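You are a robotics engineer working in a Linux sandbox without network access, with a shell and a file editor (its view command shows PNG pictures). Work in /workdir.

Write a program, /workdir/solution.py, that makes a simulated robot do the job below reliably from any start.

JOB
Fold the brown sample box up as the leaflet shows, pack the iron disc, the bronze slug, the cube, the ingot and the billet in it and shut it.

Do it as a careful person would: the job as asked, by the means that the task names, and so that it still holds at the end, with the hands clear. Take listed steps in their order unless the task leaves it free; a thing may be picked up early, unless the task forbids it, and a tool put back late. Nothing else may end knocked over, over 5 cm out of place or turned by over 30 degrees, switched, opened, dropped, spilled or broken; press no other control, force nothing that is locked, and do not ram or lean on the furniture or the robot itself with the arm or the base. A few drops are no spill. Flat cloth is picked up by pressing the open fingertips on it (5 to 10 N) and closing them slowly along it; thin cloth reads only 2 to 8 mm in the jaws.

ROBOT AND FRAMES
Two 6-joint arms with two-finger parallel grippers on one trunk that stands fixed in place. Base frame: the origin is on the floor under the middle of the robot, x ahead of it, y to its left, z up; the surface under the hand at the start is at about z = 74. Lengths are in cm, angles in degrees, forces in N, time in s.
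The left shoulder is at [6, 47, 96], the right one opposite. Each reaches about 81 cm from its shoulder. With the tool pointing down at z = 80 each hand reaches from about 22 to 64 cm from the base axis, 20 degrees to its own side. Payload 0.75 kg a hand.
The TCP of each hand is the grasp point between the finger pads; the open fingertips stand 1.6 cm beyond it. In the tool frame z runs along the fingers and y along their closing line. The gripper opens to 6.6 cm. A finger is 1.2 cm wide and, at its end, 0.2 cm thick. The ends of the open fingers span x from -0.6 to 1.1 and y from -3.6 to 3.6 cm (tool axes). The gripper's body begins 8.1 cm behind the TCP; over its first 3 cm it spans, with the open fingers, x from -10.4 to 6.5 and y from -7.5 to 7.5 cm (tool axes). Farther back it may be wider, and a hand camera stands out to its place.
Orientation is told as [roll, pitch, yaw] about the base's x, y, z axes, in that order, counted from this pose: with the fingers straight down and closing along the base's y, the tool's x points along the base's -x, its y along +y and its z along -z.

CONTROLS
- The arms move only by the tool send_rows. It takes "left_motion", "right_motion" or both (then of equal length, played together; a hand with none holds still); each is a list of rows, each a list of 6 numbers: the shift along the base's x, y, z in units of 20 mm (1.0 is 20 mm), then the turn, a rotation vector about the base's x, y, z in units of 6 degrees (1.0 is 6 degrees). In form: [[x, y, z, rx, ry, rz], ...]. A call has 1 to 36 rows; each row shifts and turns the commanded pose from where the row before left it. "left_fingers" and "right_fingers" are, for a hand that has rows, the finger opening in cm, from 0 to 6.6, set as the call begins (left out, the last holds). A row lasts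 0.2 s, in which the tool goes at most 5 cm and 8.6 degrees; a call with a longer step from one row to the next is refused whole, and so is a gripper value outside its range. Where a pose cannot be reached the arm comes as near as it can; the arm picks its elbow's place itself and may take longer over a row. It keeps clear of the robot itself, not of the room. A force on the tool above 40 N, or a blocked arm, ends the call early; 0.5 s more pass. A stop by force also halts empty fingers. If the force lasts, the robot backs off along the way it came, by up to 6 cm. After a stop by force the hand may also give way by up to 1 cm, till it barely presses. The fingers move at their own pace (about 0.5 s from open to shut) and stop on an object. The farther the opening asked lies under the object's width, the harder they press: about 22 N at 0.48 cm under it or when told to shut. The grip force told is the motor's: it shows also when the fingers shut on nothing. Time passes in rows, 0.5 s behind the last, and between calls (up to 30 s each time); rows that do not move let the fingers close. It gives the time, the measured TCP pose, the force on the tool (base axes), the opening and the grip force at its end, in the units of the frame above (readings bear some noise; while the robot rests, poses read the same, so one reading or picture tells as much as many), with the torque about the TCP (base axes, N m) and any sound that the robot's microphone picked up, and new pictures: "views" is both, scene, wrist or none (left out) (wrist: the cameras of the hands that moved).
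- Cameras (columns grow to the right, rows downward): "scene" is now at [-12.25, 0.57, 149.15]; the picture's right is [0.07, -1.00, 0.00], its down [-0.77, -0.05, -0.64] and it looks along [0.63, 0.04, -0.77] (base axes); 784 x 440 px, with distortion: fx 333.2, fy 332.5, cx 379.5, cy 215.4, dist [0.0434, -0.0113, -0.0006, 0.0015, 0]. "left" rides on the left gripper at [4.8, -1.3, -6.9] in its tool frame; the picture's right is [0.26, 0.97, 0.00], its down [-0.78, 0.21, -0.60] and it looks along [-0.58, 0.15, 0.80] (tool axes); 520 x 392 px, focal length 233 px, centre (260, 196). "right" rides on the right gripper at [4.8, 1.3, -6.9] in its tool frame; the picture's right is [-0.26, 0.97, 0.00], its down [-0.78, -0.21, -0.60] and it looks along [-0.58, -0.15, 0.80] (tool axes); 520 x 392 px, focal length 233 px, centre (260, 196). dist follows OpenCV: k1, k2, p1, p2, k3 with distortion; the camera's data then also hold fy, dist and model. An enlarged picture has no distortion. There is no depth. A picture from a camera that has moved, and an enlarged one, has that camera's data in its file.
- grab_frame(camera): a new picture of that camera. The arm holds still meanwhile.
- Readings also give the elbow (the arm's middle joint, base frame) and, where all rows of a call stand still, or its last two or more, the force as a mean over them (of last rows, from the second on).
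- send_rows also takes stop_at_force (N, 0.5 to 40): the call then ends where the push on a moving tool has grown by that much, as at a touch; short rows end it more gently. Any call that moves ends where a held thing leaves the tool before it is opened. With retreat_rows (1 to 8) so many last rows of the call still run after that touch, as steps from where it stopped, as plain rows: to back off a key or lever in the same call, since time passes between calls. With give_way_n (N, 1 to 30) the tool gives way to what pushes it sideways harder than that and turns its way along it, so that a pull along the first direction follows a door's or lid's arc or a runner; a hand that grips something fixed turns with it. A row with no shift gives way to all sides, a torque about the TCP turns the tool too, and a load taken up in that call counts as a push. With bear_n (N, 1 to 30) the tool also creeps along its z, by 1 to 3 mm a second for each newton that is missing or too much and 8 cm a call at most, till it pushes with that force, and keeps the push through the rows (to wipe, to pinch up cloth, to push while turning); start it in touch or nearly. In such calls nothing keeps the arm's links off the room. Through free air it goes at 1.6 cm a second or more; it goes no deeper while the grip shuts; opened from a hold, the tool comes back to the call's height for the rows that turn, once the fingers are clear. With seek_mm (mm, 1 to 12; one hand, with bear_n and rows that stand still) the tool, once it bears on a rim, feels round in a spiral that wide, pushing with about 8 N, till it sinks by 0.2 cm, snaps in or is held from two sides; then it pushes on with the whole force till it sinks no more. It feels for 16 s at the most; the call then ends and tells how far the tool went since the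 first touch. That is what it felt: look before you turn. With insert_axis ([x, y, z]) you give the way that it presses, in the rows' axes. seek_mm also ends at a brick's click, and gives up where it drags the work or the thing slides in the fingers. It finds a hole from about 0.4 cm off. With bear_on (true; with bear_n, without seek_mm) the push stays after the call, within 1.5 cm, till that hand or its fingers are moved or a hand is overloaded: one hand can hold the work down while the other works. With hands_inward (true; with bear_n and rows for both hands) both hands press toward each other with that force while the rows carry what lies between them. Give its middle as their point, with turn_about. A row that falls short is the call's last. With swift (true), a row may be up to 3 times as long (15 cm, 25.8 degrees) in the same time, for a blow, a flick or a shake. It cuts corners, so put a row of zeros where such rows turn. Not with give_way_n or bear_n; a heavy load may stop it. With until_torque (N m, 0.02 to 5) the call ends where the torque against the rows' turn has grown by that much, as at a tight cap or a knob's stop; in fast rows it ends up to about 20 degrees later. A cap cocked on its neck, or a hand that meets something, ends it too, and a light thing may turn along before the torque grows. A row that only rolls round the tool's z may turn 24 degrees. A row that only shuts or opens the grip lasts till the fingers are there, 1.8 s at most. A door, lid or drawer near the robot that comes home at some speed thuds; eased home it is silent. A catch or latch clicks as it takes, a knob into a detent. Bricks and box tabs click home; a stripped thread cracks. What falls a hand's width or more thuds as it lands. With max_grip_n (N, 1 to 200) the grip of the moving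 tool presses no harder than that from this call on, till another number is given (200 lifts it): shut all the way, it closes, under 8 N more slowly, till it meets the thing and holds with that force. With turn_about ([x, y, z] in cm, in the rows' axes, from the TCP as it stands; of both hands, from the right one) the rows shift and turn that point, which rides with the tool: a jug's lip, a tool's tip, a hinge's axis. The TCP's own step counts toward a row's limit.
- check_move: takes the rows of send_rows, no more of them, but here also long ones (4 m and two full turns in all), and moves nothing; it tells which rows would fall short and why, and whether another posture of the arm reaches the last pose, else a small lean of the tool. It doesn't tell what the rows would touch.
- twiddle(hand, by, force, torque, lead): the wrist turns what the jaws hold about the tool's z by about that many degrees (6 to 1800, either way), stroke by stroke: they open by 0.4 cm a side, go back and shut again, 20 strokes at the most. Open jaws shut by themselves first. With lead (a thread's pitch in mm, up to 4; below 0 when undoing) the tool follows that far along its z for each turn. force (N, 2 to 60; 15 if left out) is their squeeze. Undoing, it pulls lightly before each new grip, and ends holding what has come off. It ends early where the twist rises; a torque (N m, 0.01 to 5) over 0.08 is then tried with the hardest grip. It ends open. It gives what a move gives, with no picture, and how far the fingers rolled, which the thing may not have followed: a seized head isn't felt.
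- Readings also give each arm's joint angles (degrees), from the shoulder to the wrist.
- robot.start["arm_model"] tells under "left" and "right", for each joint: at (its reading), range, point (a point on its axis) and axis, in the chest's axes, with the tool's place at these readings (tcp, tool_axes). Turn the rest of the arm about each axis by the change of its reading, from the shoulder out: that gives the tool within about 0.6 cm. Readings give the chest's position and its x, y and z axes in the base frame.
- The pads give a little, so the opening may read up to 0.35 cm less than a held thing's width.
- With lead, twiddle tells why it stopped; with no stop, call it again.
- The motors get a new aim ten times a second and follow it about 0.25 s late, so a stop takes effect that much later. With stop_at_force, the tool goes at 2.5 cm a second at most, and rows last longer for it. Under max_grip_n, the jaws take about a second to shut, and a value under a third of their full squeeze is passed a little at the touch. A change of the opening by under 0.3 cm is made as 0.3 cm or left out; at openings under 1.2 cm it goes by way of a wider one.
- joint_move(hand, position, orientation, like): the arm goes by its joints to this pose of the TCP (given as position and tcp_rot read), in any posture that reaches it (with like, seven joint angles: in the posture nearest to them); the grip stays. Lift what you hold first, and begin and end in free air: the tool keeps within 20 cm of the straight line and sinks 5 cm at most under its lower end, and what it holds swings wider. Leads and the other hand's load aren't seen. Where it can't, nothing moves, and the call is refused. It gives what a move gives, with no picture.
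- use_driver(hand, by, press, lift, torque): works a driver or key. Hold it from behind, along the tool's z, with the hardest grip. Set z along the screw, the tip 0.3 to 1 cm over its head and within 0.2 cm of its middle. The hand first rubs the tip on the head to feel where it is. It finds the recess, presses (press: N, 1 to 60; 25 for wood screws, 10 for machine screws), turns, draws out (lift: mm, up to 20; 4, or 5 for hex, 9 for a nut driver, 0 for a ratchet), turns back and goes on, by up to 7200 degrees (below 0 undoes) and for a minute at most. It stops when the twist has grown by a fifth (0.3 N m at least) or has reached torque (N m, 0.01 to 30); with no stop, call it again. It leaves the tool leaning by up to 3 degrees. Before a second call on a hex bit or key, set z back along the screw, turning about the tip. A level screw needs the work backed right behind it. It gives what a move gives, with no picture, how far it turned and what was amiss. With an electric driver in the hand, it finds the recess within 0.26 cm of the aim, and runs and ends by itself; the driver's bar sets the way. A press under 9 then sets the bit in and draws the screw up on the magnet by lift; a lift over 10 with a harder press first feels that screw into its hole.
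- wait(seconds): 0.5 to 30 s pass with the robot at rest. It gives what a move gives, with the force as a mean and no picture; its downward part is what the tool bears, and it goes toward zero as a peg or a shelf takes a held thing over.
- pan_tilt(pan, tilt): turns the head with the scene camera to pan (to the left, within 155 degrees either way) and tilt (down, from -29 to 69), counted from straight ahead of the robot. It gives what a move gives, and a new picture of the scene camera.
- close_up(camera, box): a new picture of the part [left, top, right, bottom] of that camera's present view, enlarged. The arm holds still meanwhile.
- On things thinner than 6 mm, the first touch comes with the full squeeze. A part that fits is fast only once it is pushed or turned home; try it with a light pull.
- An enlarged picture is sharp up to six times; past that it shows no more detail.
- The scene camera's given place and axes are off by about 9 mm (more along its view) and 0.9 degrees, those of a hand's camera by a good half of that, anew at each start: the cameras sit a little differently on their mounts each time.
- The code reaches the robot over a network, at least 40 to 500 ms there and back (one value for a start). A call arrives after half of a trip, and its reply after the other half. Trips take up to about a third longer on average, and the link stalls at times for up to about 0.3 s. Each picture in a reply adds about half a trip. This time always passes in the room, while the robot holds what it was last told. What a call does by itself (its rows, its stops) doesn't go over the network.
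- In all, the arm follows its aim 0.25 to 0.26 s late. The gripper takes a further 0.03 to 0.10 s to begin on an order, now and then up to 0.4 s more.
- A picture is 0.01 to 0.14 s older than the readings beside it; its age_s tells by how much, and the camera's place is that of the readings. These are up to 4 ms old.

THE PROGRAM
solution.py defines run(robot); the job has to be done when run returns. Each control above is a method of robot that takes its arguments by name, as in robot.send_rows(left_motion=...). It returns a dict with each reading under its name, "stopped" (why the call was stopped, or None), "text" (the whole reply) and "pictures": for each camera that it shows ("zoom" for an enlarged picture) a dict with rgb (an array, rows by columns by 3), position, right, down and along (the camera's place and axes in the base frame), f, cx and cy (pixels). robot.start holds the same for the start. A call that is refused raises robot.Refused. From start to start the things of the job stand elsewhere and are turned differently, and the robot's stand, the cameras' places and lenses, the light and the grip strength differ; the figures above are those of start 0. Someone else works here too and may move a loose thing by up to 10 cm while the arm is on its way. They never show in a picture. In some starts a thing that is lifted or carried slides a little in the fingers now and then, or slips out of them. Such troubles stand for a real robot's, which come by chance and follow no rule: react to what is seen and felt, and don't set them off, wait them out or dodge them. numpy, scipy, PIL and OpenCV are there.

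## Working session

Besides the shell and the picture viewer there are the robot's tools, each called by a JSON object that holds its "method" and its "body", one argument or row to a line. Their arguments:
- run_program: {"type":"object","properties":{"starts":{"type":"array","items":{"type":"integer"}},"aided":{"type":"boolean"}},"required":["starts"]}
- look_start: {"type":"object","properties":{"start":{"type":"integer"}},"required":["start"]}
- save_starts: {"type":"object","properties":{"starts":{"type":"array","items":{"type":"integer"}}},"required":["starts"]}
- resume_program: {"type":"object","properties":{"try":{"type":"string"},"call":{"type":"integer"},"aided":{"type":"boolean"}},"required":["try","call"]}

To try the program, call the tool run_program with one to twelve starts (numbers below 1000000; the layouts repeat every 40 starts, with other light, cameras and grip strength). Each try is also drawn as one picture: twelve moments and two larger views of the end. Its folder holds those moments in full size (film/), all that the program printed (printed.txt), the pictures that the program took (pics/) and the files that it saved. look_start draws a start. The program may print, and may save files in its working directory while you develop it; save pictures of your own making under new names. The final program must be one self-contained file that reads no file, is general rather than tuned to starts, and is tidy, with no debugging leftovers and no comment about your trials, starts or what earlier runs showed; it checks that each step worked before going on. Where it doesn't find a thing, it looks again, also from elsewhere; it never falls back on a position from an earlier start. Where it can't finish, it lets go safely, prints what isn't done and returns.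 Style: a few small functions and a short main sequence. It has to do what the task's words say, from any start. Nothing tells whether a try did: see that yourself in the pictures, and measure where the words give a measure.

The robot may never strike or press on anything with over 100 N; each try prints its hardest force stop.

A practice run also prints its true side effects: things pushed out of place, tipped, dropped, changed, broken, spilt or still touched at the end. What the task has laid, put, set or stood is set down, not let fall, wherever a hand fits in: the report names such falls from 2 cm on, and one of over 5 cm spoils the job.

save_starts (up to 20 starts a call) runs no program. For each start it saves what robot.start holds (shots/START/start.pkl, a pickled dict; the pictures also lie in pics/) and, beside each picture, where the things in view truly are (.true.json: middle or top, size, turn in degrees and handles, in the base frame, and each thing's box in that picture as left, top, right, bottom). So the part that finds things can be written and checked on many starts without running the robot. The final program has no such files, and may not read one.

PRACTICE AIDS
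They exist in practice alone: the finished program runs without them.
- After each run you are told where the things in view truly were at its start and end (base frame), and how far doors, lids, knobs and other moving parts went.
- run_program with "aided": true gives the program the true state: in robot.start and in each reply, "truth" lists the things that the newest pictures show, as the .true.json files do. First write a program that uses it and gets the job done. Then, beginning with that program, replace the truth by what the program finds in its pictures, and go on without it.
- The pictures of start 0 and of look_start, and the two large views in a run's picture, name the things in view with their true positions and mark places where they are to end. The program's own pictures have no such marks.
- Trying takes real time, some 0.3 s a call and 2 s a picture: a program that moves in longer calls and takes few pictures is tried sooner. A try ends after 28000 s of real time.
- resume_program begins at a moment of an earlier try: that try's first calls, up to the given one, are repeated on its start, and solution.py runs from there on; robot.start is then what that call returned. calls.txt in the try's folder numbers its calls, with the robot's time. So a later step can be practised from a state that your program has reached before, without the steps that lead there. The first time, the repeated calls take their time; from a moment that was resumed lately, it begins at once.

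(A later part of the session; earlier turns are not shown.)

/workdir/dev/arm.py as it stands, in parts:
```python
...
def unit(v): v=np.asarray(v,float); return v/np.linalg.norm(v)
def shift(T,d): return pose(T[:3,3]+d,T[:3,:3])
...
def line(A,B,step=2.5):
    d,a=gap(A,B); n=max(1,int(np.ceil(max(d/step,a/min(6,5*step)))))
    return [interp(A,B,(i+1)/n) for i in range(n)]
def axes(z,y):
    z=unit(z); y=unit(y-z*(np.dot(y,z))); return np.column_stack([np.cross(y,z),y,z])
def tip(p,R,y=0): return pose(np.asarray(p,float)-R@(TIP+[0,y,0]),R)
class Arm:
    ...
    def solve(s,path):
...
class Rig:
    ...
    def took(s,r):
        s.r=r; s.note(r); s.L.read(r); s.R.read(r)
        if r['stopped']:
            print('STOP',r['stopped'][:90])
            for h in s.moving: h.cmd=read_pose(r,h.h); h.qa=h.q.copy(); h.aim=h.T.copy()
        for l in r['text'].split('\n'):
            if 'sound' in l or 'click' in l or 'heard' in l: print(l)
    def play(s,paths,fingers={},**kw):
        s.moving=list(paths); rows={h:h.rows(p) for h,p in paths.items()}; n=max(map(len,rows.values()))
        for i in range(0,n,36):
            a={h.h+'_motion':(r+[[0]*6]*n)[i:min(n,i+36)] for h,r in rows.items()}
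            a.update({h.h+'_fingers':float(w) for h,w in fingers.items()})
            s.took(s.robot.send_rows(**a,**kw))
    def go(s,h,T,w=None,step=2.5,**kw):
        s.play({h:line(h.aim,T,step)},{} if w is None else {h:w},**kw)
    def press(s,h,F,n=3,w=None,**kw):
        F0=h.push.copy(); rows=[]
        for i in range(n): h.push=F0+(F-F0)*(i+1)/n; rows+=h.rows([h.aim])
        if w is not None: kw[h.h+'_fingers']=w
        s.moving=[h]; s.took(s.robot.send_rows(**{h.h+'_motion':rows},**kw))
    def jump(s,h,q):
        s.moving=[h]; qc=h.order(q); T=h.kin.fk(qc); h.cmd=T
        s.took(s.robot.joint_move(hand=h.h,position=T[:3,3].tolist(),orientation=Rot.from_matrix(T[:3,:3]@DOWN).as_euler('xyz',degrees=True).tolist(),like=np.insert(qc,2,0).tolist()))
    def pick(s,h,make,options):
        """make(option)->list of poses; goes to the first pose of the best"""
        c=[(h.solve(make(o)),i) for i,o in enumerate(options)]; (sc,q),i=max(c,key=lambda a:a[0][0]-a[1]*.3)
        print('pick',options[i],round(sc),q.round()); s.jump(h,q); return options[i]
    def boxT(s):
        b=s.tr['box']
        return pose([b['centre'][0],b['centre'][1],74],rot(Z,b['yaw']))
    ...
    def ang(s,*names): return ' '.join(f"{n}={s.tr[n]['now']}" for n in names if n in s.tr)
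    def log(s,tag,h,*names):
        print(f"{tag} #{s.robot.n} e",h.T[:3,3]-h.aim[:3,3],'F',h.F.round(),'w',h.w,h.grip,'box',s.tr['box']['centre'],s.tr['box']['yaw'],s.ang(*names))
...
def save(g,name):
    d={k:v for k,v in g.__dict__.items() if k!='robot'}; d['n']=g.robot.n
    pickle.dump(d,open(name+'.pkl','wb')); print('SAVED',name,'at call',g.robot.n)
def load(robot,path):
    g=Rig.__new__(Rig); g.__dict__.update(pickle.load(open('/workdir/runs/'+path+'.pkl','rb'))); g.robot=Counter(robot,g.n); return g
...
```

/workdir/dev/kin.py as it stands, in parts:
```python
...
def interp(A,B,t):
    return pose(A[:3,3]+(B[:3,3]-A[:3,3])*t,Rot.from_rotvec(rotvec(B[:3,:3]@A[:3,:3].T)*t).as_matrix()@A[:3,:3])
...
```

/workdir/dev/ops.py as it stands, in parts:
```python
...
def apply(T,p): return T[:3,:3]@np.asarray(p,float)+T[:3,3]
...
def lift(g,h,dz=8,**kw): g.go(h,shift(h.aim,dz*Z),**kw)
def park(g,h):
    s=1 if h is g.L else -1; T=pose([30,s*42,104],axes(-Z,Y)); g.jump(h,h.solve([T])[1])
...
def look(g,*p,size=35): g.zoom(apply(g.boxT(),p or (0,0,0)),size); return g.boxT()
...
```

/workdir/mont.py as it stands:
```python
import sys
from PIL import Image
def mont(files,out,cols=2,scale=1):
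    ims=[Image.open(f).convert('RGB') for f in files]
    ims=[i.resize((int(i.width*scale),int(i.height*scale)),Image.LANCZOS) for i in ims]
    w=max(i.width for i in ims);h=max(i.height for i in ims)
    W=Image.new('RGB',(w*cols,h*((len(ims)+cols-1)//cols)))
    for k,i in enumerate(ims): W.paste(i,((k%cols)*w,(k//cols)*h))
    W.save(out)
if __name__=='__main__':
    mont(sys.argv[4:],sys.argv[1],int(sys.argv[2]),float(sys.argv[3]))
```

View /workdir/runs/030_start0/film.png

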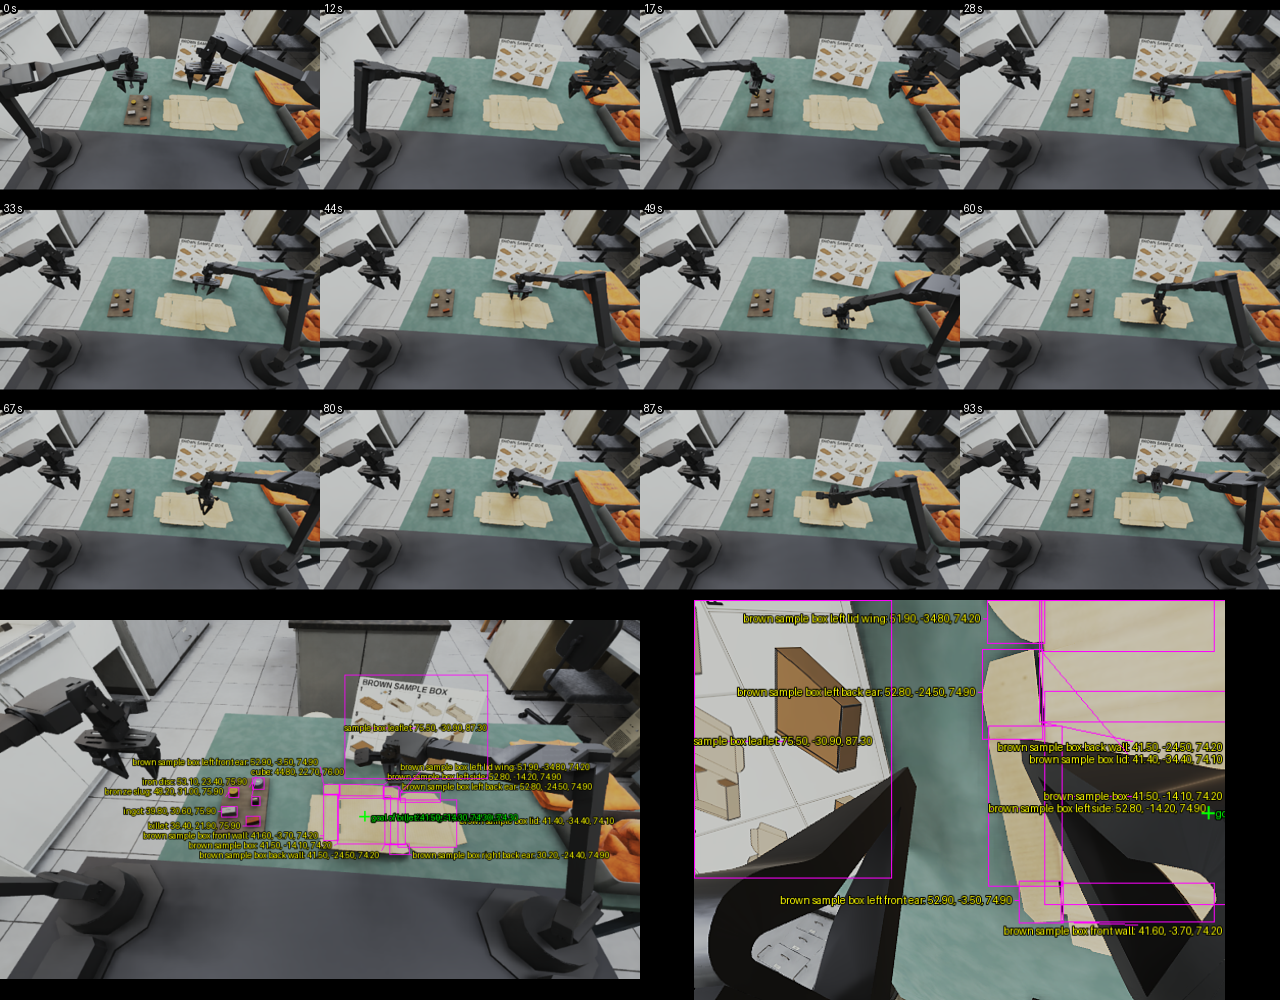

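```bash
cd /workdir && ls runs/030_start0; cat runs/030_start0/printed.txt | head -50; python3 -c "
import json,glob
for f in glob.glob('shots/0/pics/*scene*.true.json')+glob.glob('shots/0/*scene*.true.json'):
    d=json.load(open(f)); 
    for t in (d if isinstance(d,list) else d.get('things',d)): print(t)
"
```

```text
a.pkl
calls.txt
film
film.png
pics
placed.pkl
printed.txt
solution.py
{'name': 'round robin board', 'centre': [39.2, 14.2, 74.5], 'size': [16.0, 24.0, 1.0], 'yaw': -89.0, 'tilt': 0, 'foot_top_z': [74.0, 75.0]}
pick 0 24 [ 45.  31.  87.  -0.  62. -44.]
slid #6 e [ 0.26  1.07 -0.24] F [-0. -9. 21.] w 6.54 0.2 box [40.3, -19.9, 74.1] -179.0 
{'name': 'round robin board', 'centre': [44.3, 26.7, 74.5], 'size': [16.0, 24.0, 1.0], 'yaw': -85.0, 'tilt': 0, 'foot_top_z': [74.0, 75.0]}
pick 3 24 [21. 30. 90.  0. 60. 20.]
slid #18 e [-0.38 -0.24 -0.03] F [-3. -9. 15.] w 6.08 0.1 box [40.9, -15.4, 74.1] 176.0 
b #23 e [-0.08  0.13 -0.05] F [-1.  0. -3.] w 6.19 0.1 box [40.8, -15.4, 74.2] 176.0 
pick 3 25 [26. 32. 87.  0. 61. 30.]
slid #29 e [-0.32 -0.3  -0.02] F [-8. -8. 17.] w 6.23 0.6 box [41.7, -14.2, 74.1] 179.0 
b #34 e [-0.08  0.15 -0.11] F [-2. -0. -2.] w 6.19 0.1 box [41.7, -14.2, 74.2] 179.0 
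SAVED placed at call 34
pick (1, 0) 22 [ 45.  12. 121.  -0.  47. -44.]
press [ 9.28  0.25  4.79  0.   16.7 ]
close [ 9.45  0.27  4.22  5.9  11.3 ]
seat [ 9.47  0.29  4.22  5.8  19.4 ]
grip [ 9.8   0.01  3.84 21.9   8.6 ]
top #44 e [-0.15 -0.17 -0.1 ] F [-7. -4. 12.] w 3.84 21.8 box [41.7, -14.2, 74.2] 180.0 right side=42.8
free #49 e [ 0.16  0.   -0.02] F [-1. -0. -3.] w 4.52 0.2 box [42.3, -14.1, 74.2] 179.0 right side=19.0
pick (-1, 12) 15 [ 30.  49.  57. -10.  81. -56.]
press [ 9.27  0.33  4.86  0.2  16.8 ]
close [ 9.38  0.33  4.14  6.2  16.9 ]
seat [ 9.39  0.32  4.1   5.6  23.5 ]
grip [ 9.49  0.11  3.84 22.2  16.7 ]
top #59 e [0.01 0.16 0.  ] F [-1. -0. 11.] w 3.84 22.4 box [42.2, -14.0, 74.2] 179.0 left side=43.4
free #64 e [-0.13  0.1  -0.15] F [-1. -1. -3.] w 4.52 0.0 box [41.5, -14.1, 74.2] 180.0 left side=19.3
SAVED a at call 64
{'name': 'brown sample box', 'centre': [40.3, -19.9, 74.1], 'size': [18.3, 16.3, 0.3], 'yaw': -179.0, 'tilt': 0, 'foot_top_z': [74.0, 74.3], 'box': [434, 219, 503, 279]}
{'name': 'iron disc', 'centre': [47.8, 10.4, 75.9], 'size': [4.2, 4.2, 1.8], 'yaw': -101.0, 'tilt': 0, 'foot_top_z': [75.0, 76.8], 'box': [351, 209, 365, 223]}
{'name': 'brown sample box inside', 'top': [40.3, -20.1, 74.3], 'size': [15.6, 12.6], 'yaw': -179.0}
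{'name': 'bronze slug', 'centre': [43.4, 18.3, 75.9], 'size': [3.2, 3.2, 1.8], 'yaw': -94.0, 'tilt': 0, 'foot_top_z': [75.0, 76.8], 'box': [322, 220, 334, 233]}
{'name': 'cube', 'centre': [39.4, 10.2, 76.0], 'size': [2.2, 2.2, 2.1], 'yaw': -87.0, 'tilt': 0, 'foot_top_z': [75.0, 77.1], 'box': [350, 234, 359, 245]}
{'name': 'ingot', 'centre': [35.0, 18.1, 75.9], 'size': [5.0, 2.8, 1.8], 'yaw': -80.0, 'tilt': 0, 'foot_top_z': [75.0, 76.8], 'box': [313, 246, 333, 259]}
{'name': 'billet', 'centre': [31.0, 10.0, 75.9], 'size': [4.2, 1.8, 1.8], 'yaw': -73.0, 'tilt': 0, 'foot_top_z': [75.0, 76.8], 'box': [342, 261, 360, 273]}
{'name': 'round robin board', 'centre': [39.2, 14.2, 74.5], 'size': [16.0, 24.0, 1.0], 'yaw': -89.0, 'tilt': 0, 'foot_top_z': [74.0, 75.0], 'box': [303, 207, 372, 285]}
{'name': 'brown sample box inner wall', 'centre': [40.1, -4.4, 74.1], 'handles': [[40.0, -3.0, 74.1]], 'moves': 'turns', 'axis': [1.0, 0.01, 0.0], 'pivot': [40.1, -6.6, 74.1], 'now': 0.0, 'shut_open': [90.0, 0.0], 'box': [399, 219, 417, 274]}
{'name': 'brown sample box right side', 'centre': [28.9, -20.1, 74.1], 'moves': 'turns', 'axis': [-0.01, 1.0, 0.0], 'pivot': [31.1, -20.1, 74.1], 'now': 0.0, 'shut_open': [90.0, 0.0], 'box': [438, 276, 505, 296]}
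{'name': 'brown sample box right front ear', 'centre': [28.7, -9.4, 74.1], 'handles': [[29.1, -7.2, 74.1]], 'moves': 'turns', 'axis': [1.0, 0.01, 0.0], 'pivot': [28.7, -12.3, 74.1], 'now': -0.0, 'shut_open': [90.0, 0.0], 'box': [416, 276, 439, 292]}
{'name': 'brown sample box wall top', 'centre': [40.1, -6.9, 74.1], 'moves': 'turns', 'axis': [1.0, 0.01, 0.0], 'pivot': [40.1, -7.3, 74.1], 'now': -0.0, 'shut_open': [90.0, 0.0], 'box': [416, 219, 420, 274]}
{'name': 'brown sample box front wall', 'centre': [40.1, -9.5, 74.1], 'moves': 'turns', 'axis': [1.0, 0.01, 0.0], 'pivot': [40.2, -11.8, 74.1], 'now': -0.0, 'shut_open': [90.0, 0.0], 'box': [418, 219, 438, 277]}
{'name': 'brown sample box right back ear', 'centre': [29.0, -30.5, 74.1], 'handles': [[29.5, -32.4, 74.1]], 'moves': 'turns', 'axis': [-1.0, -0.01, 0.0], 'pivot': [28.9, -27.9, 74.1], 'now': 0.0, 'shut_open': [90.0, 0.0], 'box': [502, 280, 526, 297]}
{'name': 'brown sample box back wall', 'centre': [40.4, -30.4, 74.1], 'moves': 'turns', 'axis': [-1.0, -0.01, 0.0], 'pivot': [40.4, -28.1, 74.1], 'now': -0.0, 'shut_open': [90.0, 0.0], 'box': [491, 222, 522, 280]}
{'name': 'brown sample box left side', 'centre': [51.7, -19.8, 74.1], 'moves': 'turns', 'axis': [0.01, -1.0, 0.0], 'pivot': [49.4, -19.8, 74.1], 'now': 0.0, 'shut_open': [90.0, 0.0], 'box': [434, 208, 490, 222]}
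```

```bash
cd /workdir && cat dev/vis.py dev/cal0.py; ls start0/pics pics | head -80
```

```text
import cv2
from kin import *
CARD=0.27
def mirror(pts): return pts+[(-x,y) for x,y in pts[::-1]]
HALF=[(3.35,-17.55),(3.5,-17.87),(6.6,-17.87),(6.75,-17.55),(8.57,-17.55),(8.82,-13.34),(8.82,-12.68),(9.2,-12.68),(9.2,-7.85),(9.45,-7.85),(9.45,-13.62),(12.43,-13.62),(13.43,-11.65),(13.43,-7.85),(13.63,-7.85),(13.63,7.85),(13.43,7.85),(13.43,11.05),(12.43,13.0),(9.45,13.0),(9.45,7.85),(9.12,7.85),(9.12,12.65),(8.75,12.65),(8.75,13.25),(9.4,13.4),(10.2,14.0),(11.1,15.0),(12.35,17.25),(12.35,25.75),(8.75,27.15),(8.75,27.87),(8.2,27.87),(7.05,31.5)]
OUTLINE=np.array(mirror(HALF))
SLOTS=[np.array([(a,-7.68),(a,-7.25),(b,-7.25),(b,-7.68)]) for a,b in((3.15,6.87),(-6.87,-3.15))]
def cam_pose(c): return pose(c['position'],Rot.from_matrix(np.column_stack([c['right'],c['down'],c['along']])).as_matrix())
def project(c,C,P):
    Q=(P-C[:3,3])@C[:3,:3]; z=np.maximum(Q[...,2],1e-3); x=Q[...,0]/z; y=Q[...,1]/z
    if c.get('dist') is not None:
        k1,k2,p1,p2,k3=c['dist']; r=np.minimum(x*x+y*y,3); s=1+r*(k1+r*(k2+r*k3))
        x,y=x*s+2*p1*x*y+p2*(r+2*x*x),y*s+p1*(r+2*y*y)+2*p2*x*y
    return np.stack([c['cx']+c['f']*x,c['cy']+c.get('fy',c['f'])*y],-1)
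def apply(T,P): return np.asarray(P)@T[:3,:3].T+T[:3,3]
def nudge(T,v): return T@pose(v[:3],Rot.from_rotvec(np.radians(v[3:6])).as_matrix())
def sample(img,uv):
    sh=uv.shape[:-1]; m=uv.reshape(-1,sh[-1],2).astype(np.float32)
    return cv2.remap(img,m,None,cv2.INTER_LINEAR,borderMode=cv2.BORDER_REPLICATE).reshape(sh+img.shape[2:])
def flat_edges(step=0.35):
    P=[];N=[];I=[]
    for k,poly in enumerate([OUTLINE]+SLOTS):
        for i,(a,b) in enumerate(zip(poly,np.roll(poly,-1,0))):
            L=np.linalg.norm(b-a); d=(b-a)/L
            if L<.6 or (9.1<abs(a[0])<9.5 and abs(d[0])<.01): continue
            n=int(L/step)
            for t in (np.arange(n)+.5)/n:
                if min(t,1-t)*L>.15: P.append(np.r_[a+(b-a)*t,CARD]); N.append([d[1],-d[0],0]); I.append(k*100+i)
    return np.array(P),np.array(N),np.array(I)
def fit_flat(c,C,ranges=(30,16,8,4,3),dbg=None):
    """C: camera pose in the box frame"""
    P0,N0,I0=flat_edges(); rgb=c['rgb'].astype(np.float32); h,w=rgb.shape[:2]
    red=cv2.GaussianBlur(rgb[...,0],(0,0),.7)
    dark=cv2.morphologyEx((rgb.max(2)<55).astype(np.uint8),cv2.MORPH_OPEN,np.ones((7,7)))
    dark=cv2.dilate(dark,np.ones((9,9))).astype(np.float32)
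    C0=C.copy(); x=np.zeros(6)
    for r in ranges:
        C=nudge(C0,x); uv=project(c,C,P0); z=(P0-C[:3,3])@C[:3,2]
        ok=(z>3)&(uv[:,0]>3)&(uv[:,0]<w-4)&(uv[:,1]>3)&(uv[:,1]<h-4)
        if r>5: ok&=I0<100
        P,N,uv,I=P0[ok],N0[ok],uv[ok],I0[ok]
        if len(P)<20: return None
        t=project(c,C,P+np.cross(N,[0,0,.05]))-uv; n=np.c_[t[:,1],-t[:,0]]; n/=np.linalg.norm(n,axis=1)[:,None]
        n*=np.sign(((project(c,C,P+.05*N)-uv)*n).sum(1))[:,None]
        s=np.arange(-r,r+.1,.5); pts=uv[:,None]+s[None,:,None]*n[:,None]
        pr=sample(red,pts); g=(pr[:,:-2]-pr[:,2:])*(sample(dark,pts)[:,1:-1]<.1)
        k=np.clip(g.argmax(1),1,g.shape[1]-2); i=np.arange(len(k)); a,b,cc=g[i,k-1],g[i,k],g[i,k+1]
        off=s[k+1]+.25*np.clip((a-cc)/np.minimum(a-2*b+cc,-1e-3),-1,1); good=(b>8)&(a>0)&(cc>0)
        tgt=uv+off[:,None]*n; P,n,tgt,I=P[good],n[good],tgt[good],I[good]
        f=lambda x:((project(c,nudge(C0,x),P)-tgt)*n).sum(1)
        for it in range(8):
            e=f(x); J=np.array([(f(x+d*1e-3)-e)/1e-3 for d in np.eye(6)]).T
            wt=1/(1+(e/max(.5,r/2*.6**it))**2); H=J.T@(J*wt[:,None])+np.eye(6)*.05
            x=x-np.linalg.solve(H,J.T@(wt*e)+.05*x)
    C=nudge(C0,x); e=f(x)
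    if dbg is not None:
        im=c['rgb'][...,::-1].copy()
        for p,ee in zip(project(c,C,P),e): cv2.circle(im,tuple(np.round(p).astype(int).tolist()),1,(255,0,0) if abs(ee)<1 else (0,0,255),-1)
        dbg.append(im)
    return C,np.linalg.inv(H),(np.abs(e)<1).sum(),np.median(np.abs(e)),e,I,P
from mot import *
from vis import *
from scipy.optimize import least_squares
def calibrate(g,h,B,poses):
    L=[]
    for T in poses:
        g.go(h,T,views='wrist'); c=g.r['pictures'][h.h]; C0=np.linalg.inv(B)@cam_pose(c); best=None
        for d in ([0,0],[3,0],[-3,0],[0,3],[0,-3]):
            f=fit_flat(c,nudge(C0,np.r_[0,0,0,d,0]))
            if f and (best is None or f[2]>best[2]): best=f
        print('view',best[2:4])
        L.append((h.q-h.offs,B@best[0],np.linalg.inv(read_pose(g.r,h.h))@cam_pose(c)))
    def res(x):
        o=[]
        for q,C,M in L:
            Tm=h.kin.fk(q+x[:6]); Tt=C@np.linalg.inv(nudge(M,x[6:12]))
            o.append(np.r_[Tt[:3,3]-Tm[:3,3],np.degrees(rotvec(Tt[:3,:3]@Tm[:3,:3].T))*.3])
        return np.r_[np.ravel(o),x*np.r_[[.04]*6,[.2]*3,[.15]*3]]
    s=least_squares(res,np.zeros(12)); print(h.h,s.x,s.fun[:-12].std())
    h.offs=s.x[:6]; h.mount=nudge(L[0][2],s.x[6:]); h.qa=h.qa+h.offs; h.aim=h.kin.fk(h.qa)
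pics:
a.png
b.png
m.png
m0.png
m1.png
rect.png

start0/pics:
000_left.json
000_left.png
000_right.json
000_right.png
000_scene.json
000_scene.png
```

```bash
cd /workdir
cat >> dev/ops.py <<'E'
def lean(az,tilt,close):
    """hand leans toward azimuth az by tilt; closing line is azimuth close before the lean"""
    return rot(rot(Z,az)@Y,tilt)@axes(-Z,rot(Z,close)@X)
def reach(g,h,path):
    sc,q=h.solve(path); print('reach',h.h,round(sc),q.round()); g.jump(h,q)
def hold(g,h,p,R,w=4,P=12):
    T=tip(p,R); reach(g,h,[shift(T,9*Z),T]); g.go(h,shift(T,Z),w=w); g.go(h,T,step=.4); g.press(h,-P*Z)
def release(g,h,dz=9):
    g.press(h,0*Z); lift(g,h,1,step=.5); lift(g,h,dz-1)
def through(g,h,poses,step=.6,**kw):
    path=[];A=h.aim
    for B in poses: path+=line(A,B,step); A=B
    g.play({h:path},**kw)
def snap(g,size=45,p=(0,0,2)): look(g,*p,size=size)
E
cat > solution.py <<'E'
import sys; sys.path.insert(0,'/workdir/dev')
from ops import *
def side(g,s,R):
    h=g.R; B=g.boxT(); name='right side' if s>0 else 'left side'
    P=lambda u,z:tip(apply(B,(s*(9.15+u),4,z)),R)
    way=[(6.2,.35),(4.6,.4),(4.0,1.5),(2.9,2.6),(.7,3.4),(-1.3,3.3),(-3,1.8)]
    reach(g,h,[P(6.2,9)]+[P(*w) for w in way]); g.go(h,P(6.2,1.5),w=0)
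    for w in way:
        g.go(h,P(*w),step=.5); look(g); g.log(str(w),h,name)
    through(g,h,[P(-2,4),P(0,7),P(0,9)],1);look(g); g.log('free',h,name)
def run(robot):
    g=load(robot,'030_start0/a'); R=g.R; L=g.L
    park(g,R)
    B=look(g); hold(g,L,apply(B,(0,-5,.29)),lean(110,30,20)); g.log('hold',L)
    side(g,-1,lean(-90,15,90))
    side(g,1,lean(-90,15,90))
    save(g,'a')
E
```

```text
(no output)
```

{"method": "resume_program", "body": {
  "try": "030_start0",
  "call": 64,
  "aided": true
}}

```text
start 0: the program ran to its end; ended at 139 s after 42 calls; force stops 0; side effects: samples tray was pushed out of place; sample box is still touched; picture: runs/031_start0/film.png
truly, at the start (base frame, cm): brown sample box middle [40.3, -19.9, 74.1], turned -179.0 degrees; iron disc middle [47.8, 10.4, 75.9], turned -101.0 degrees; brown sample box inside top [40.3, -20.1, 74.3], turned -179.0 degrees; bronze slug middle [43.4, 18.3, 75.9], turned -94.0 degrees; cube middle [39.4, 10.2, 76.0], turned -87.0 degrees; ingot middle [35.0, 18.1, 75.9], turned -80.0 degrees; billet middle [31.0, 10.0, 75.9], turned -73.0 degrees; round robin board middle [39.2, 14.2, 74.5], turned -89.0 degrees; brown sample box inner wall middle [40.1, -4.4, 74.1], turned to 0.0 degrees (shut 90.0, open 0.0); brown sample box right side middle [28.9, -20.1, 74.1], turned to 0.0 degrees (shut 90.0, open 0.0); brown sample box right front ear middle [28.7, -9.4, 74.1], turned to -0.0 degrees (shut 90.0, open 0.0); brown sample box wall top middle [40.1, -6.9, 74.1], turned to -0.0 degrees (shut 90.0, open 0.0); brown sample box front wall middle [40.1, -9.5, 74.1], turned to -0.0 degrees (shut 90.0, open 0.0); brown sample box right back ear middle [29.0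, -30.5, 74.1], turned to 0.0 degrees (shut 90.0, open 0.0); brown sample box back wall middle [40.4, -30.4, 74.1], turned to -0.0 degrees (shut 90.0, open 0.0); brown sample box left side middle [51.7, -19.8, 74.1], turned to 0.0 degrees (shut 90.0, open 0.0)
truly, at the end (base frame, cm): brown sample box middle [46.0, -10.9, 74.1], turned -162.0 degrees; iron disc middle [53.1, 23.4, 75.9], turned -97.0 degrees; brown sample box inside top [46.0, -11.1, 74.3], turned -162.0 degrees; bronze slug middle [48.2, 31.0, 75.9], turned -90.0 degrees; cube middle [44.8, 22.7, 76.0], turned -83.0 degrees; ingot middle [39.8, 30.6, 75.9], turned -76.0 degrees; billet middle [36.4, 21.9, 75.9], turned -69.0 degrees; brown sample box front wall middle [42.7, -1.0, 74.2], turned to 0.1 degrees (shut 90.0, open 0.0); brown sample box wall top middle [41.9, 1.4, 74.2], turned to 0.0 degrees (shut 90.0, open 0.0); brown sample box right side middle [35.4, -14.4, 75.2], turned to 27.3 degrees (shut 90.0, open 0.0); brown sample box right front ear middle [32.1, -4.3, 75.2], turned to -0.0 degrees (shut 90.0, open 0.0); brown sample box inner wall middle [41.1, 3.8, 74.2], turned to 0.0 degrees (shut 90.0, open 0.0); brown sample box left side middle [55.5, -7.8, 76.3], turned to 69.1 degrees (shut 90.0, open 0.0); brown sample box right back ear middle [38.6, -24.3, 75.2], turned to -0.1 degrees (shut 90.0, open 0.0); brown sample box left front ear middle [52.2, 2.3, 76.2], turned to -1.2 degrees (shut 90.0, open 0.0); brown sample box back wall middle [49.3, -20.9, 74.2], turned to 0.0 degrees (shut 90.0, open 0.0)
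truly, parts that move: brown sample box inner wall turns from 90 (shut) to 0 (open) degrees: 0 at the start, 0 to 0 on the way, 0 at the end; brown sample box right side turns from 90 (shut) to 0 (open) degrees: 0 at the start, 0 to 55.3 on the way, 27.3 at the end; brown sample box right front ear turns from 90 (shut) to 0 (open) degrees: -0 at the start, -0 to -0 on the way, -0 at the end; brown sample box wall top turns from 90 (shut) to 0 (open) degrees: -0 at the start, -0 to -0 on the way, 0 at the end; brown sample box front wall turns from 90 (shut) to 0 (open) degrees: -0 at the start, -0 to 0.6 on the way, 0.1 at the end; brown sample box right back ear turns from 90 (shut) to 0 (open) degrees: 0 at the start, -3.3 to 2 on the way, -0.1 at the end; brown sample box back wall turns from 90 (shut) to 0 (open) degrees: -0 at the start, -0.7 to 0.1 on the way, 0 at the end; brown sample box left side turns from 90 (shut) to 0 (open) degrees: 0 at the start, 0 to 134.8 on the way, 69.1 at the end
reach left 9 [ 55.  51.  54.  10.  46. -20.]
hold #70 e [-0.06 -0.15  0.1 ] F [  8. -10.  16.] w 3.99 0.0 box [41.5, -14.2, 74.1] 180.0 
reach right 11 [24. 51. 52. 14. 72. 20.]
(6.2, 0.35) #74 e [-0.44 -0.05 -0.33] F [-5. -4.  4.] w 0.0 15.4 box [41.4, -14.0, 74.1] 180.0 left side=19.2
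(4.6, 0.4) #76 e [0.3  0.03 0.06] F [11.  4. -3.] w 0.0 15.4 box [41.4, -14.0, 74.1] 180.0 left side=23.3
(4.0, 1.5) #78 e [ 0.24 -0.13 -0.14] F [12.  5. -4.] w 0.0 15.5 box [41.3, -14.1, 74.1] 179.0 left side=36.3
(2.9, 2.6) #80 e [ 0.31 -0.4  -0.36] F [11.  3. -5.] w 0.0 15.0 box [41.2, -14.1, 74.1] 178.0 left side=51.3
(0.7, 3.4) #82 e [ 0.37 -0.32 -0.12] F [10.  3. -4.] w 0.0 15.4 box [41.1, -14.1, 74.1] 178.0 left side=81.8
(-1.3, 3.3) #84 e [ 0.5  -0.15  0.41] F [11.  2. -2.] w 0.0 15.1 box [41.1, -14.1, 74.1] 178.0 left side=106.1
(-3, 1.8) #86 e [0.72 0.03 0.88] F [10.  3.  2.] w 0.0 15.5 box [41.1, -14.1, 74.1] 178.0 left side=134.8
free #88 e [-0.05 -0.09 -0.15] F [-2. -1. -4.] w 0.0 15.2 box [41.1, -14.1, 74.1] 178.0 left side=69.9
reach right 9 [ 50.   7. 127.  17.  35.  37.]
(6.2, 0.35) #92 e [-0.1   0.05 -0.03] F [1. 1. 2.] w 0.0 15.0 box [41.1, -14.1, 74.1] 178.0 right side=18.9
(4.6, 0.4) #94 e [-0.58 -0.03 -0.15] F [-10.  -5.   4.] w 0.0 15.1 box [41.3, -14.1, 74.1] 179.0 right side=17.2
(4.0, 1.5) #96 e [-0.66 -0.11 -0.27] F [-7. -2. -4.] w 0.0 15.5 box [41.4, -14.0, 74.1] 179.0 right side=31.2
(2.9, 2.6) #98 e [-0.62 -0.19 -0.39] F [-7. -2. -6.] w 0.0 15.2 box [41.7, -14.0, 74.2] -180.0 right side=43.5
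(0.7, 3.4) #100 e [-0.77 -0.21 -0.29] F [-12.  -9.   5.] w 0.0 15.3 box [42.8, -13.6, 74.1] -177.0 right side=53.5
(-1.3, 3.3) #102 e [-0.86 -0.18 -0.05] F [-16. -11.  12.] w 0.0 15.1 box [44.1, -12.8, 74.1] -172.0 right side=55.3
(-3, 1.8) #104 e [-0.95 -0.51 -0.43] F [-14. -11.   8.] w 0.0 15.3 box [46.0, -11.0, 74.1] -162.0 right side=23.9
free #106 e [-0.08 -0.03  0.03] F [-1. -1. -3.] w 0.0 15.5 box [46.0, -10.9, 74.1] -162.0 right side=27.3
SAVED a at call 106
```

```bash
cd /workdir && ls runs/031_start0/pics | head -40; python3 mont.py pics/m.png 3 0.6 $(ls runs/031_start0/pics/*zoom*.png | sed -n '3p;6p;8p;12p;13p;14p')
```

```text
081_zoom.json
081_zoom.png
083_zoom.json
083_zoom.png
093_zoom.json
093_zoom.png
095_zoom.json
095_zoom.png
097_zoom.json
097_zoom.png
100_zoom.json
100_zoom.png
102_zoom.json
102_zoom.png
104_zoom.json
104_zoom.png
106_zoom.json
106_zoom.png
109_zoom.json
109_zoom.png
113_zoom.json
113_zoom.png
116_zoom.json
116_zoom.png
118_zoom.json
118_zoom.png
120_zoom.json
120_zoom.png
122_zoom.json
122_zoom.png
125_zoom.json
125_zoom.png
127_zoom.json
127_zoom.png
129_zoom.json
129_zoom.png
```

View /workdir/pics/m.png

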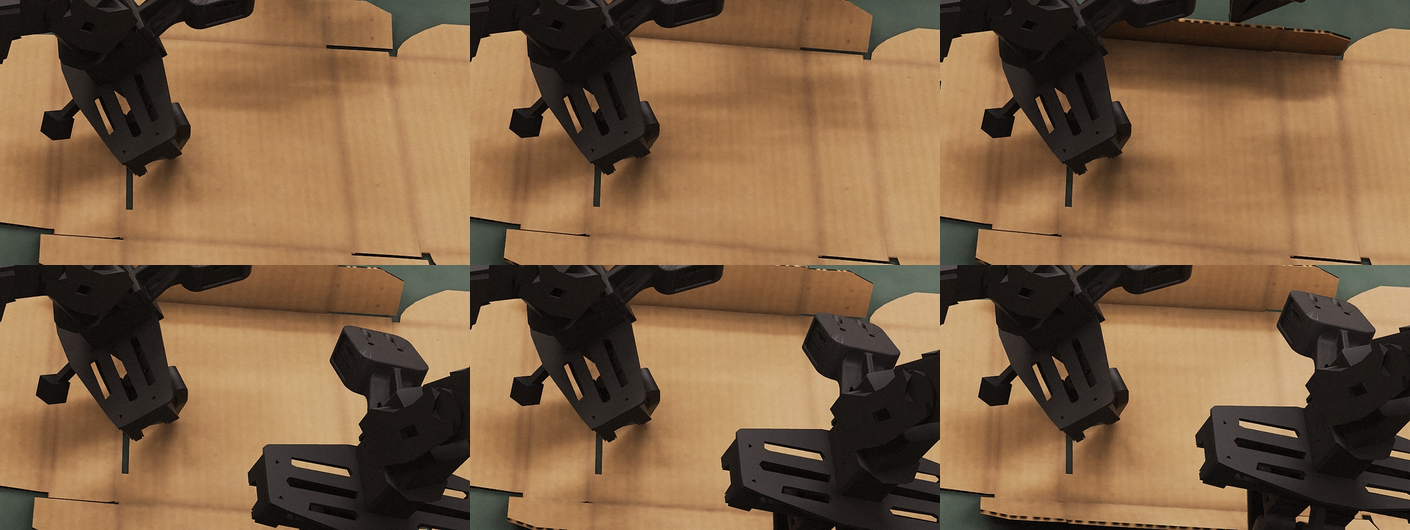

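```bash
cd /workdir
cat > solution.py <<'E'
import sys; sys.path.insert(0,'/workdir/dev')
from ops import *
def side(g,s,tilt):
    h=g.R; B=g.boxT(); name='right side' if s>0 else 'left side'; out=s*B[:3,0]
    def P(k,u,z,t=tilt): return tip(apply(B,(s*(9.15+u),2.5,z)),rot(X,18)@rot(np.cross(Z,out),t)@axes(-Z,k*out),k*3.3)
    way=[(5.3,.4),(4.0,.45),(3.4,1.7),(2.3,2.8),(.1,3.5),(-1.8,3.1),(-3.2,1.8),(-3.4,1.0)]
    k=g.pick(h,lambda k:[P(k,5.3,9)]+[P(k,*w) for w in way],[1,-1]); g.go(h,P(k,5.3,1.5),w=6.6)
    for w in way:
        g.go(h,P(k,*w),step=.5); look(g); g.log(str(w),h,name)
    g.press(h,-5*Z);look(g); g.log('press',h,name);h.push=0*Z
    through(g,h,[P(k,-2,4),P(k,0,7),P(k,0,9)],1);look(g); g.log('free',h,name)
def run(robot):
    g=load(robot,'030_start0/a'); R=g.R; L=g.L
    park(g,R)
    B=look(g); hold(g,L,apply(B,(0,-4.5,.29)),lean(110,32,20),6,18); g.log('hold',L)
    L.push=L.push+5*unit([1.5,4,0]);g.go(L,shift(L.aim,[1.5,4,0]),step=.7);g.press(L,-22*Z);look(g);g.log('hold',L);save(g,'h')
    side(g,-1,0)
    side(g,1,5)
    save(g,'a')
E
```

```text
(no output)
```

{"method": "resume_program", "body": {
  "try": "030_start0",
  "call": 64,
  "aided": true
}}

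```text
start 0: the program ran to its end; ended at 147 s after 53 calls; force stops 0; side effects: samples tray was pushed out of place; sample box is still touched; picture: runs/032_start0/film.png
truly, at the start (base frame, cm): brown sample box middle [40.3, -19.9, 74.1], turned -179.0 degrees; iron disc middle [47.8, 10.4, 75.9], turned -101.0 degrees; brown sample box inside top [40.3, -20.1, 74.3], turned -179.0 degrees; bronze slug middle [43.4, 18.3, 75.9], turned -94.0 degrees; cube middle [39.4, 10.2, 76.0], turned -87.0 degrees; ingot middle [35.0, 18.1, 75.9], turned -80.0 degrees; billet middle [31.0, 10.0, 75.9], turned -73.0 degrees; round robin board middle [39.2, 14.2, 74.5], turned -89.0 degrees; brown sample box inner wall middle [40.1, -4.4, 74.1], turned to 0.0 degrees (shut 90.0, open 0.0); brown sample box right side middle [28.9, -20.1, 74.1], turned to 0.0 degrees (shut 90.0, open 0.0); brown sample box right front ear middle [28.7, -9.4, 74.1], turned to -0.0 degrees (shut 90.0, open 0.0); brown sample box wall top middle [40.1, -6.9, 74.1], turned to -0.0 degrees (shut 90.0, open 0.0); brown sample box front wall middle [40.1, -9.5, 74.1], turned to -0.0 degrees (shut 90.0, open 0.0); brown sample box right back ear middle [29.0, -30.5, 74.1], turned to 0.0 degrees (shut 90.0, open 0.0); brown sample box back wall middle [40.4, -30.4, 74.1], turned to -0.0 degrees (shut 90.0, open 0.0); brown sample box left side middle [51.7, -19.8, 74.1], turned to 0.0 degrees (shut 90.0, open 0.0)
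truly, at the end (base frame, cm): brown sample box middle [42.7, -10.3, 74.1], turned -180.0 degrees; brown sample box inside top [42.7, -10.5, 74.3], turned -180.0 degrees; bronze slug middle [48.2, 31.0, 75.9], turned -90.0 degrees; cube middle [44.8, 22.7, 76.0], turned -83.0 degrees; ingot middle [39.8, 30.6, 75.9], turned -76.0 degrees; billet middle [36.4, 21.9, 75.9], turned -69.0 degrees; brown sample box front wall middle [42.7, 0.1, 74.2], turned to 0.1 degrees (shut 90.0, open 0.0); brown sample box wall top middle [42.7, 2.7, 74.2], turned to 0.0 degrees (shut 90.0, open 0.0); brown sample box right side middle [33.4, -10.3, 76.4], turned to 85.0 degrees (shut 90.0, open 0.0); brown sample box inner wall middle [42.7, 5.2, 74.2], turned to 0.0 degrees (shut 90.0, open 0.0); brown sample box right back ear middle [32.1, -20.3, 76.3], turned to -31.6 degrees (shut 90.0, open 0.0); brown sample box left side middle [52.4, -10.3, 76.4], turned to 78.1 degrees (shut 90.0, open 0.0); brown sample box left front ear middle [52.4, 0.4, 76.3], turned to -2.2 degrees (shut 90.0, open 0.0); brown sample box right front ear middle [31.9, -0.1, 76.3], turned to -31.5 degrees (shut 90.0, open 0.0); brown sample box back wall middle [42.8, -20.7, 74.2], turned to 0.1 degrees (shut 90.0, open 0.0); brown sample box left back ear middle [52.5, -20.7, 76.3], turned to -2.3 degrees (shut 90.0, open 0.0)
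truly, parts that move: brown sample box inner wall turns from 90 (shut) to 0 (open) degrees: 0 at the start, 0 to 0 on the way, 0 at the end; brown sample box right side turns from 90 (shut) to 0 (open) degrees: 0 at the start, 0 to 157.5 on the way, 85 at the end; brown sample box right front ear turns from 90 (shut) to 0 (open) degrees: -0 at the start, -67.1 to -0 on the way, -31.5 at the end; brown sample box wall top turns from 90 (shut) to 0 (open) degrees: -0 at the start, -0 to -0 on the way, 0 at the end; brown sample box front wall turns from 90 (shut) to 0 (open) degrees: -0 at the start, -0 to 0.4 on the way, 0.1 at the end; brown sample box right back ear turns from 90 (shut) to 0 (open) degrees: 0 at the start, -67 to 0 on the way, -31.6 at the end; brown sample box back wall turns from 90 (shut) to 0 (open) degrees: -0 at the start, -0.4 to 0.1 on the way, 0.1 at the end; brown sample box left side turns from 90 (shut) to 0 (open) degrees: 0 at the start, 0 to 141.2 on the way, 78.1 at the end
5.  11.  43. -21.]
hold #70 e [-0.07 -0.19  0.12] F [ 6. -8. 18.] w 6.0 0.0 box [41.6, -14.2, 74.1] 180.0 
hold #73 e [-0.61 -0.36  0.09] F [ 2. -9. 23.] w 5.97 0.0 box [42.4, -10.7, 74.1] 180.0 
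SAVED h at call 73
pick 1 15 [ 29.  47.  60.  17.  65. 113.]
(5.3, 0.4) #77 e [-0.2   0.04  0.02] F [-5. -4.  6.] w 6.61 0.1 box [42.4, -10.7, 74.1] 180.0 left side=19.1
(4.0, 0.45) #79 e [0.24 0.02 0.04] F [ 9.  6. -3.] w 6.61 0.0 box [42.4, -10.7, 74.1] 180.0 left side=20.1
(3.4, 1.7) #81 e [ 0.24 -0.01 -0.06] F [11.  5. -4.] w 6.61 0.1 box [42.4, -10.6, 74.1] 180.0 left side=36.5
(2.3, 2.8) #83 e [ 0.29 -0.02 -0.05] F [11.  6. -3.] w 6.61 0.1 box [42.3, -10.6, 74.1] 180.0 left side=55.3
(0.1, 3.5) #85 e [0.32 0.01 0.11] F [ 9.  5. -3.] w 6.61 0.1 box [42.3, -10.6, 74.1] 180.0 left side=85.7
(-1.8, 3.1) #87 e [ 0.52 -0.03  0.3 ] F [11.  6. -1.] w 6.61 0.0 box [42.3, -10.6, 74.1] 180.0 left side=112.6
(-3.2, 1.8) #89 e [0.81 0.03 0.91] F [6. 3. 4.] w 6.61 0.0 box [42.3, -10.6, 74.1] 180.0 left side=134.5
(-3.4, 1.0) #91 e [1.13 0.18 1.29] F [ 6. -0. 12.] w 6.61 0.1 box [42.3, -10.6, 74.1] 180.0 left side=137.7
press #93 e [1.   0.13 1.14] F [ 6.  2. 12.] w 6.61 0.0 box [42.3, -10.6, 74.1] 180.0 left side=141.2
free #95 e [ 0.01 -0.14 -0.18] F [-1. -1. -3.] w 6.61 0.1 box [42.3, -10.6, 74.1] 179.0 left side=78.2
pick -1 8 [ 49.  14. 117.  15.  32. 130.]
(5.3, 0.4) #99 e [-0.18  0.12 -0.05] F [1. 2. 2.] w 6.61 0.1 box [42.3, -10.6, 74.1] 179.0 right side=18.8
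(4.0, 0.45) #101 e [-0.09 -0.06 -0.12] F [-4. -3.  1.] w 6.61 0.0 box [42.3, -10.6, 74.1] 179.0 right side=18.9
(3.4, 1.7) #103 e [-0.26 -0.15 -0.45] F [-1.  1. -6.] w 6.61 0.0 box [42.3, -10.6, 74.1] 180.0 right side=31.9
(2.3, 2.8) #105 e [-0.6  -0.12 -0.62] F [-6.  0. -6.] w 6.61 0.0 box [42.3, -10.6, 74.1] 180.0 right side=47.4
(0.1, 3.5) #107 e [-0.6   0.01 -0.33] F [-8. -4.  1.] w 6.61 0.0 box [42.3, -10.6, 74.1] 180.0 right side=79.5
(-1.8, 3.1) #109 e [-0.59  0.09 -0.17] F [-9. -5.  4.] w 6.61 0.0 box [42.4, -10.6, 74.1] 180.0 right side=114.7
(-3.2, 1.8) #111 e [-0.6   0.2   0.37] F [-14. -10.  15.] w 6.61 0.4 box [42.6, -10.4, 74.1] 180.0 right side=141.9
(-3.4, 1.0) #113 e [-0.44  0.3   0.9 ] F [-16. -13.  23.] w 6.61 0.3 box [42.7, -10.3, 74.1] -180.0 right side=148.5
press #115 e [-0.26  0.28  0.51] F [-1.  2. 14.] w 6.57 0.0 box [42.7, -10.3, 74.1] -180.0 right side=157.5
free #117 e [-0.08 -0.11 -0.15] F [-1. -1. -3.] w 6.61 0.2 box [42.7, -10.3, 74.1] -180.0 right side=85.0
SAVED a at call 117
```

```bash
cd /workdir
cat >> dev/ops.py <<'E'
def forced(g,h,steps,w=None,**kw):
    """steps: (pose, push, rows)"""
    rows=[]
    for T,F,n in steps:
        A,F0=h.aim,h.push
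        for t in np.arange(1,n+1)/n: h.push=F0+(F-F0)*t; rows+=h.rows([interp(A,T,t)])
    if w is not None: kw[h.h+'_fingers']=w
    g.moving=[h]
    for i in range(0,len(rows),36): g.took(g.robot.send_rows(**{h.h+'_motion':rows[i:i+36]},**kw))
E
cat > solution.py <<'E'
import sys; sys.path.insert(0,'/workdir/dev')
from ops import *
def side(g,s,tilt,F,n):
    h=g.R; B=look(g); name='right side' if s>0 else 'left side'; out=s*B[:3,0]
    def P(k,u,z,t=tilt): return tip(apply(B,(s*(9.15+u),1,z)),rot(X,18)@rot(np.cross(Z,out),t)@axes(-Z,k*out),k*3.3)
    k=g.pick(h,lambda k:[P(k,5.3,9),P(k,5,0),P(k,0,3)],[1,-1]); g.go(h,P(k,5.3,1.5),w=6.6)
    def step(u,z,f,d,n):
        forced(g,h,[(P(k,u,z),-f*out-d*Z,n)]);look(g); p=apply(np.linalg.inv(g.boxT())@h.T,TIP+[0,k*3.3,0]); print(u,z,f,'tip',np.array([s*p[0]-9.15,p[2]]),h.F.round(),g.tr['box']['centre'][:2],g.tr['box']['yaw'],g.ang(name))
    step(5.3,.1,0,0,4);step(5.3,.1,0,3,2);step(4.48,.1,1,3,4);step(4.48,.1,F,3,3);step(4.35,1.0,F,-2,n);step(3.9,2,F/2,-2,3)
    forced(g,h,[(P(k,5.5,2),0*Z,4)]);lift(g,h);look(g); g.log('free',h,name)
def run(robot):
    g=load(robot,'030_start0/placed'); R=g.R; L=g.L
    park(g,R)
    B=look(g); hold(g,L,apply(B,(0,-3.5,.29)),lean(110,34,20),5,18); g.log('hold',L)
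    L.push=L.push+5*unit([1.5,4,0]);g.go(L,shift(L.aim,[1.5,4,0]),step=.7);g.press(L,-22*Z);look(g);g.log('hold',L);save(g,'h')
    side(g,-1,3,8,3)
    side(g,1,3,8,3)
E
```

```text
(no output)
```

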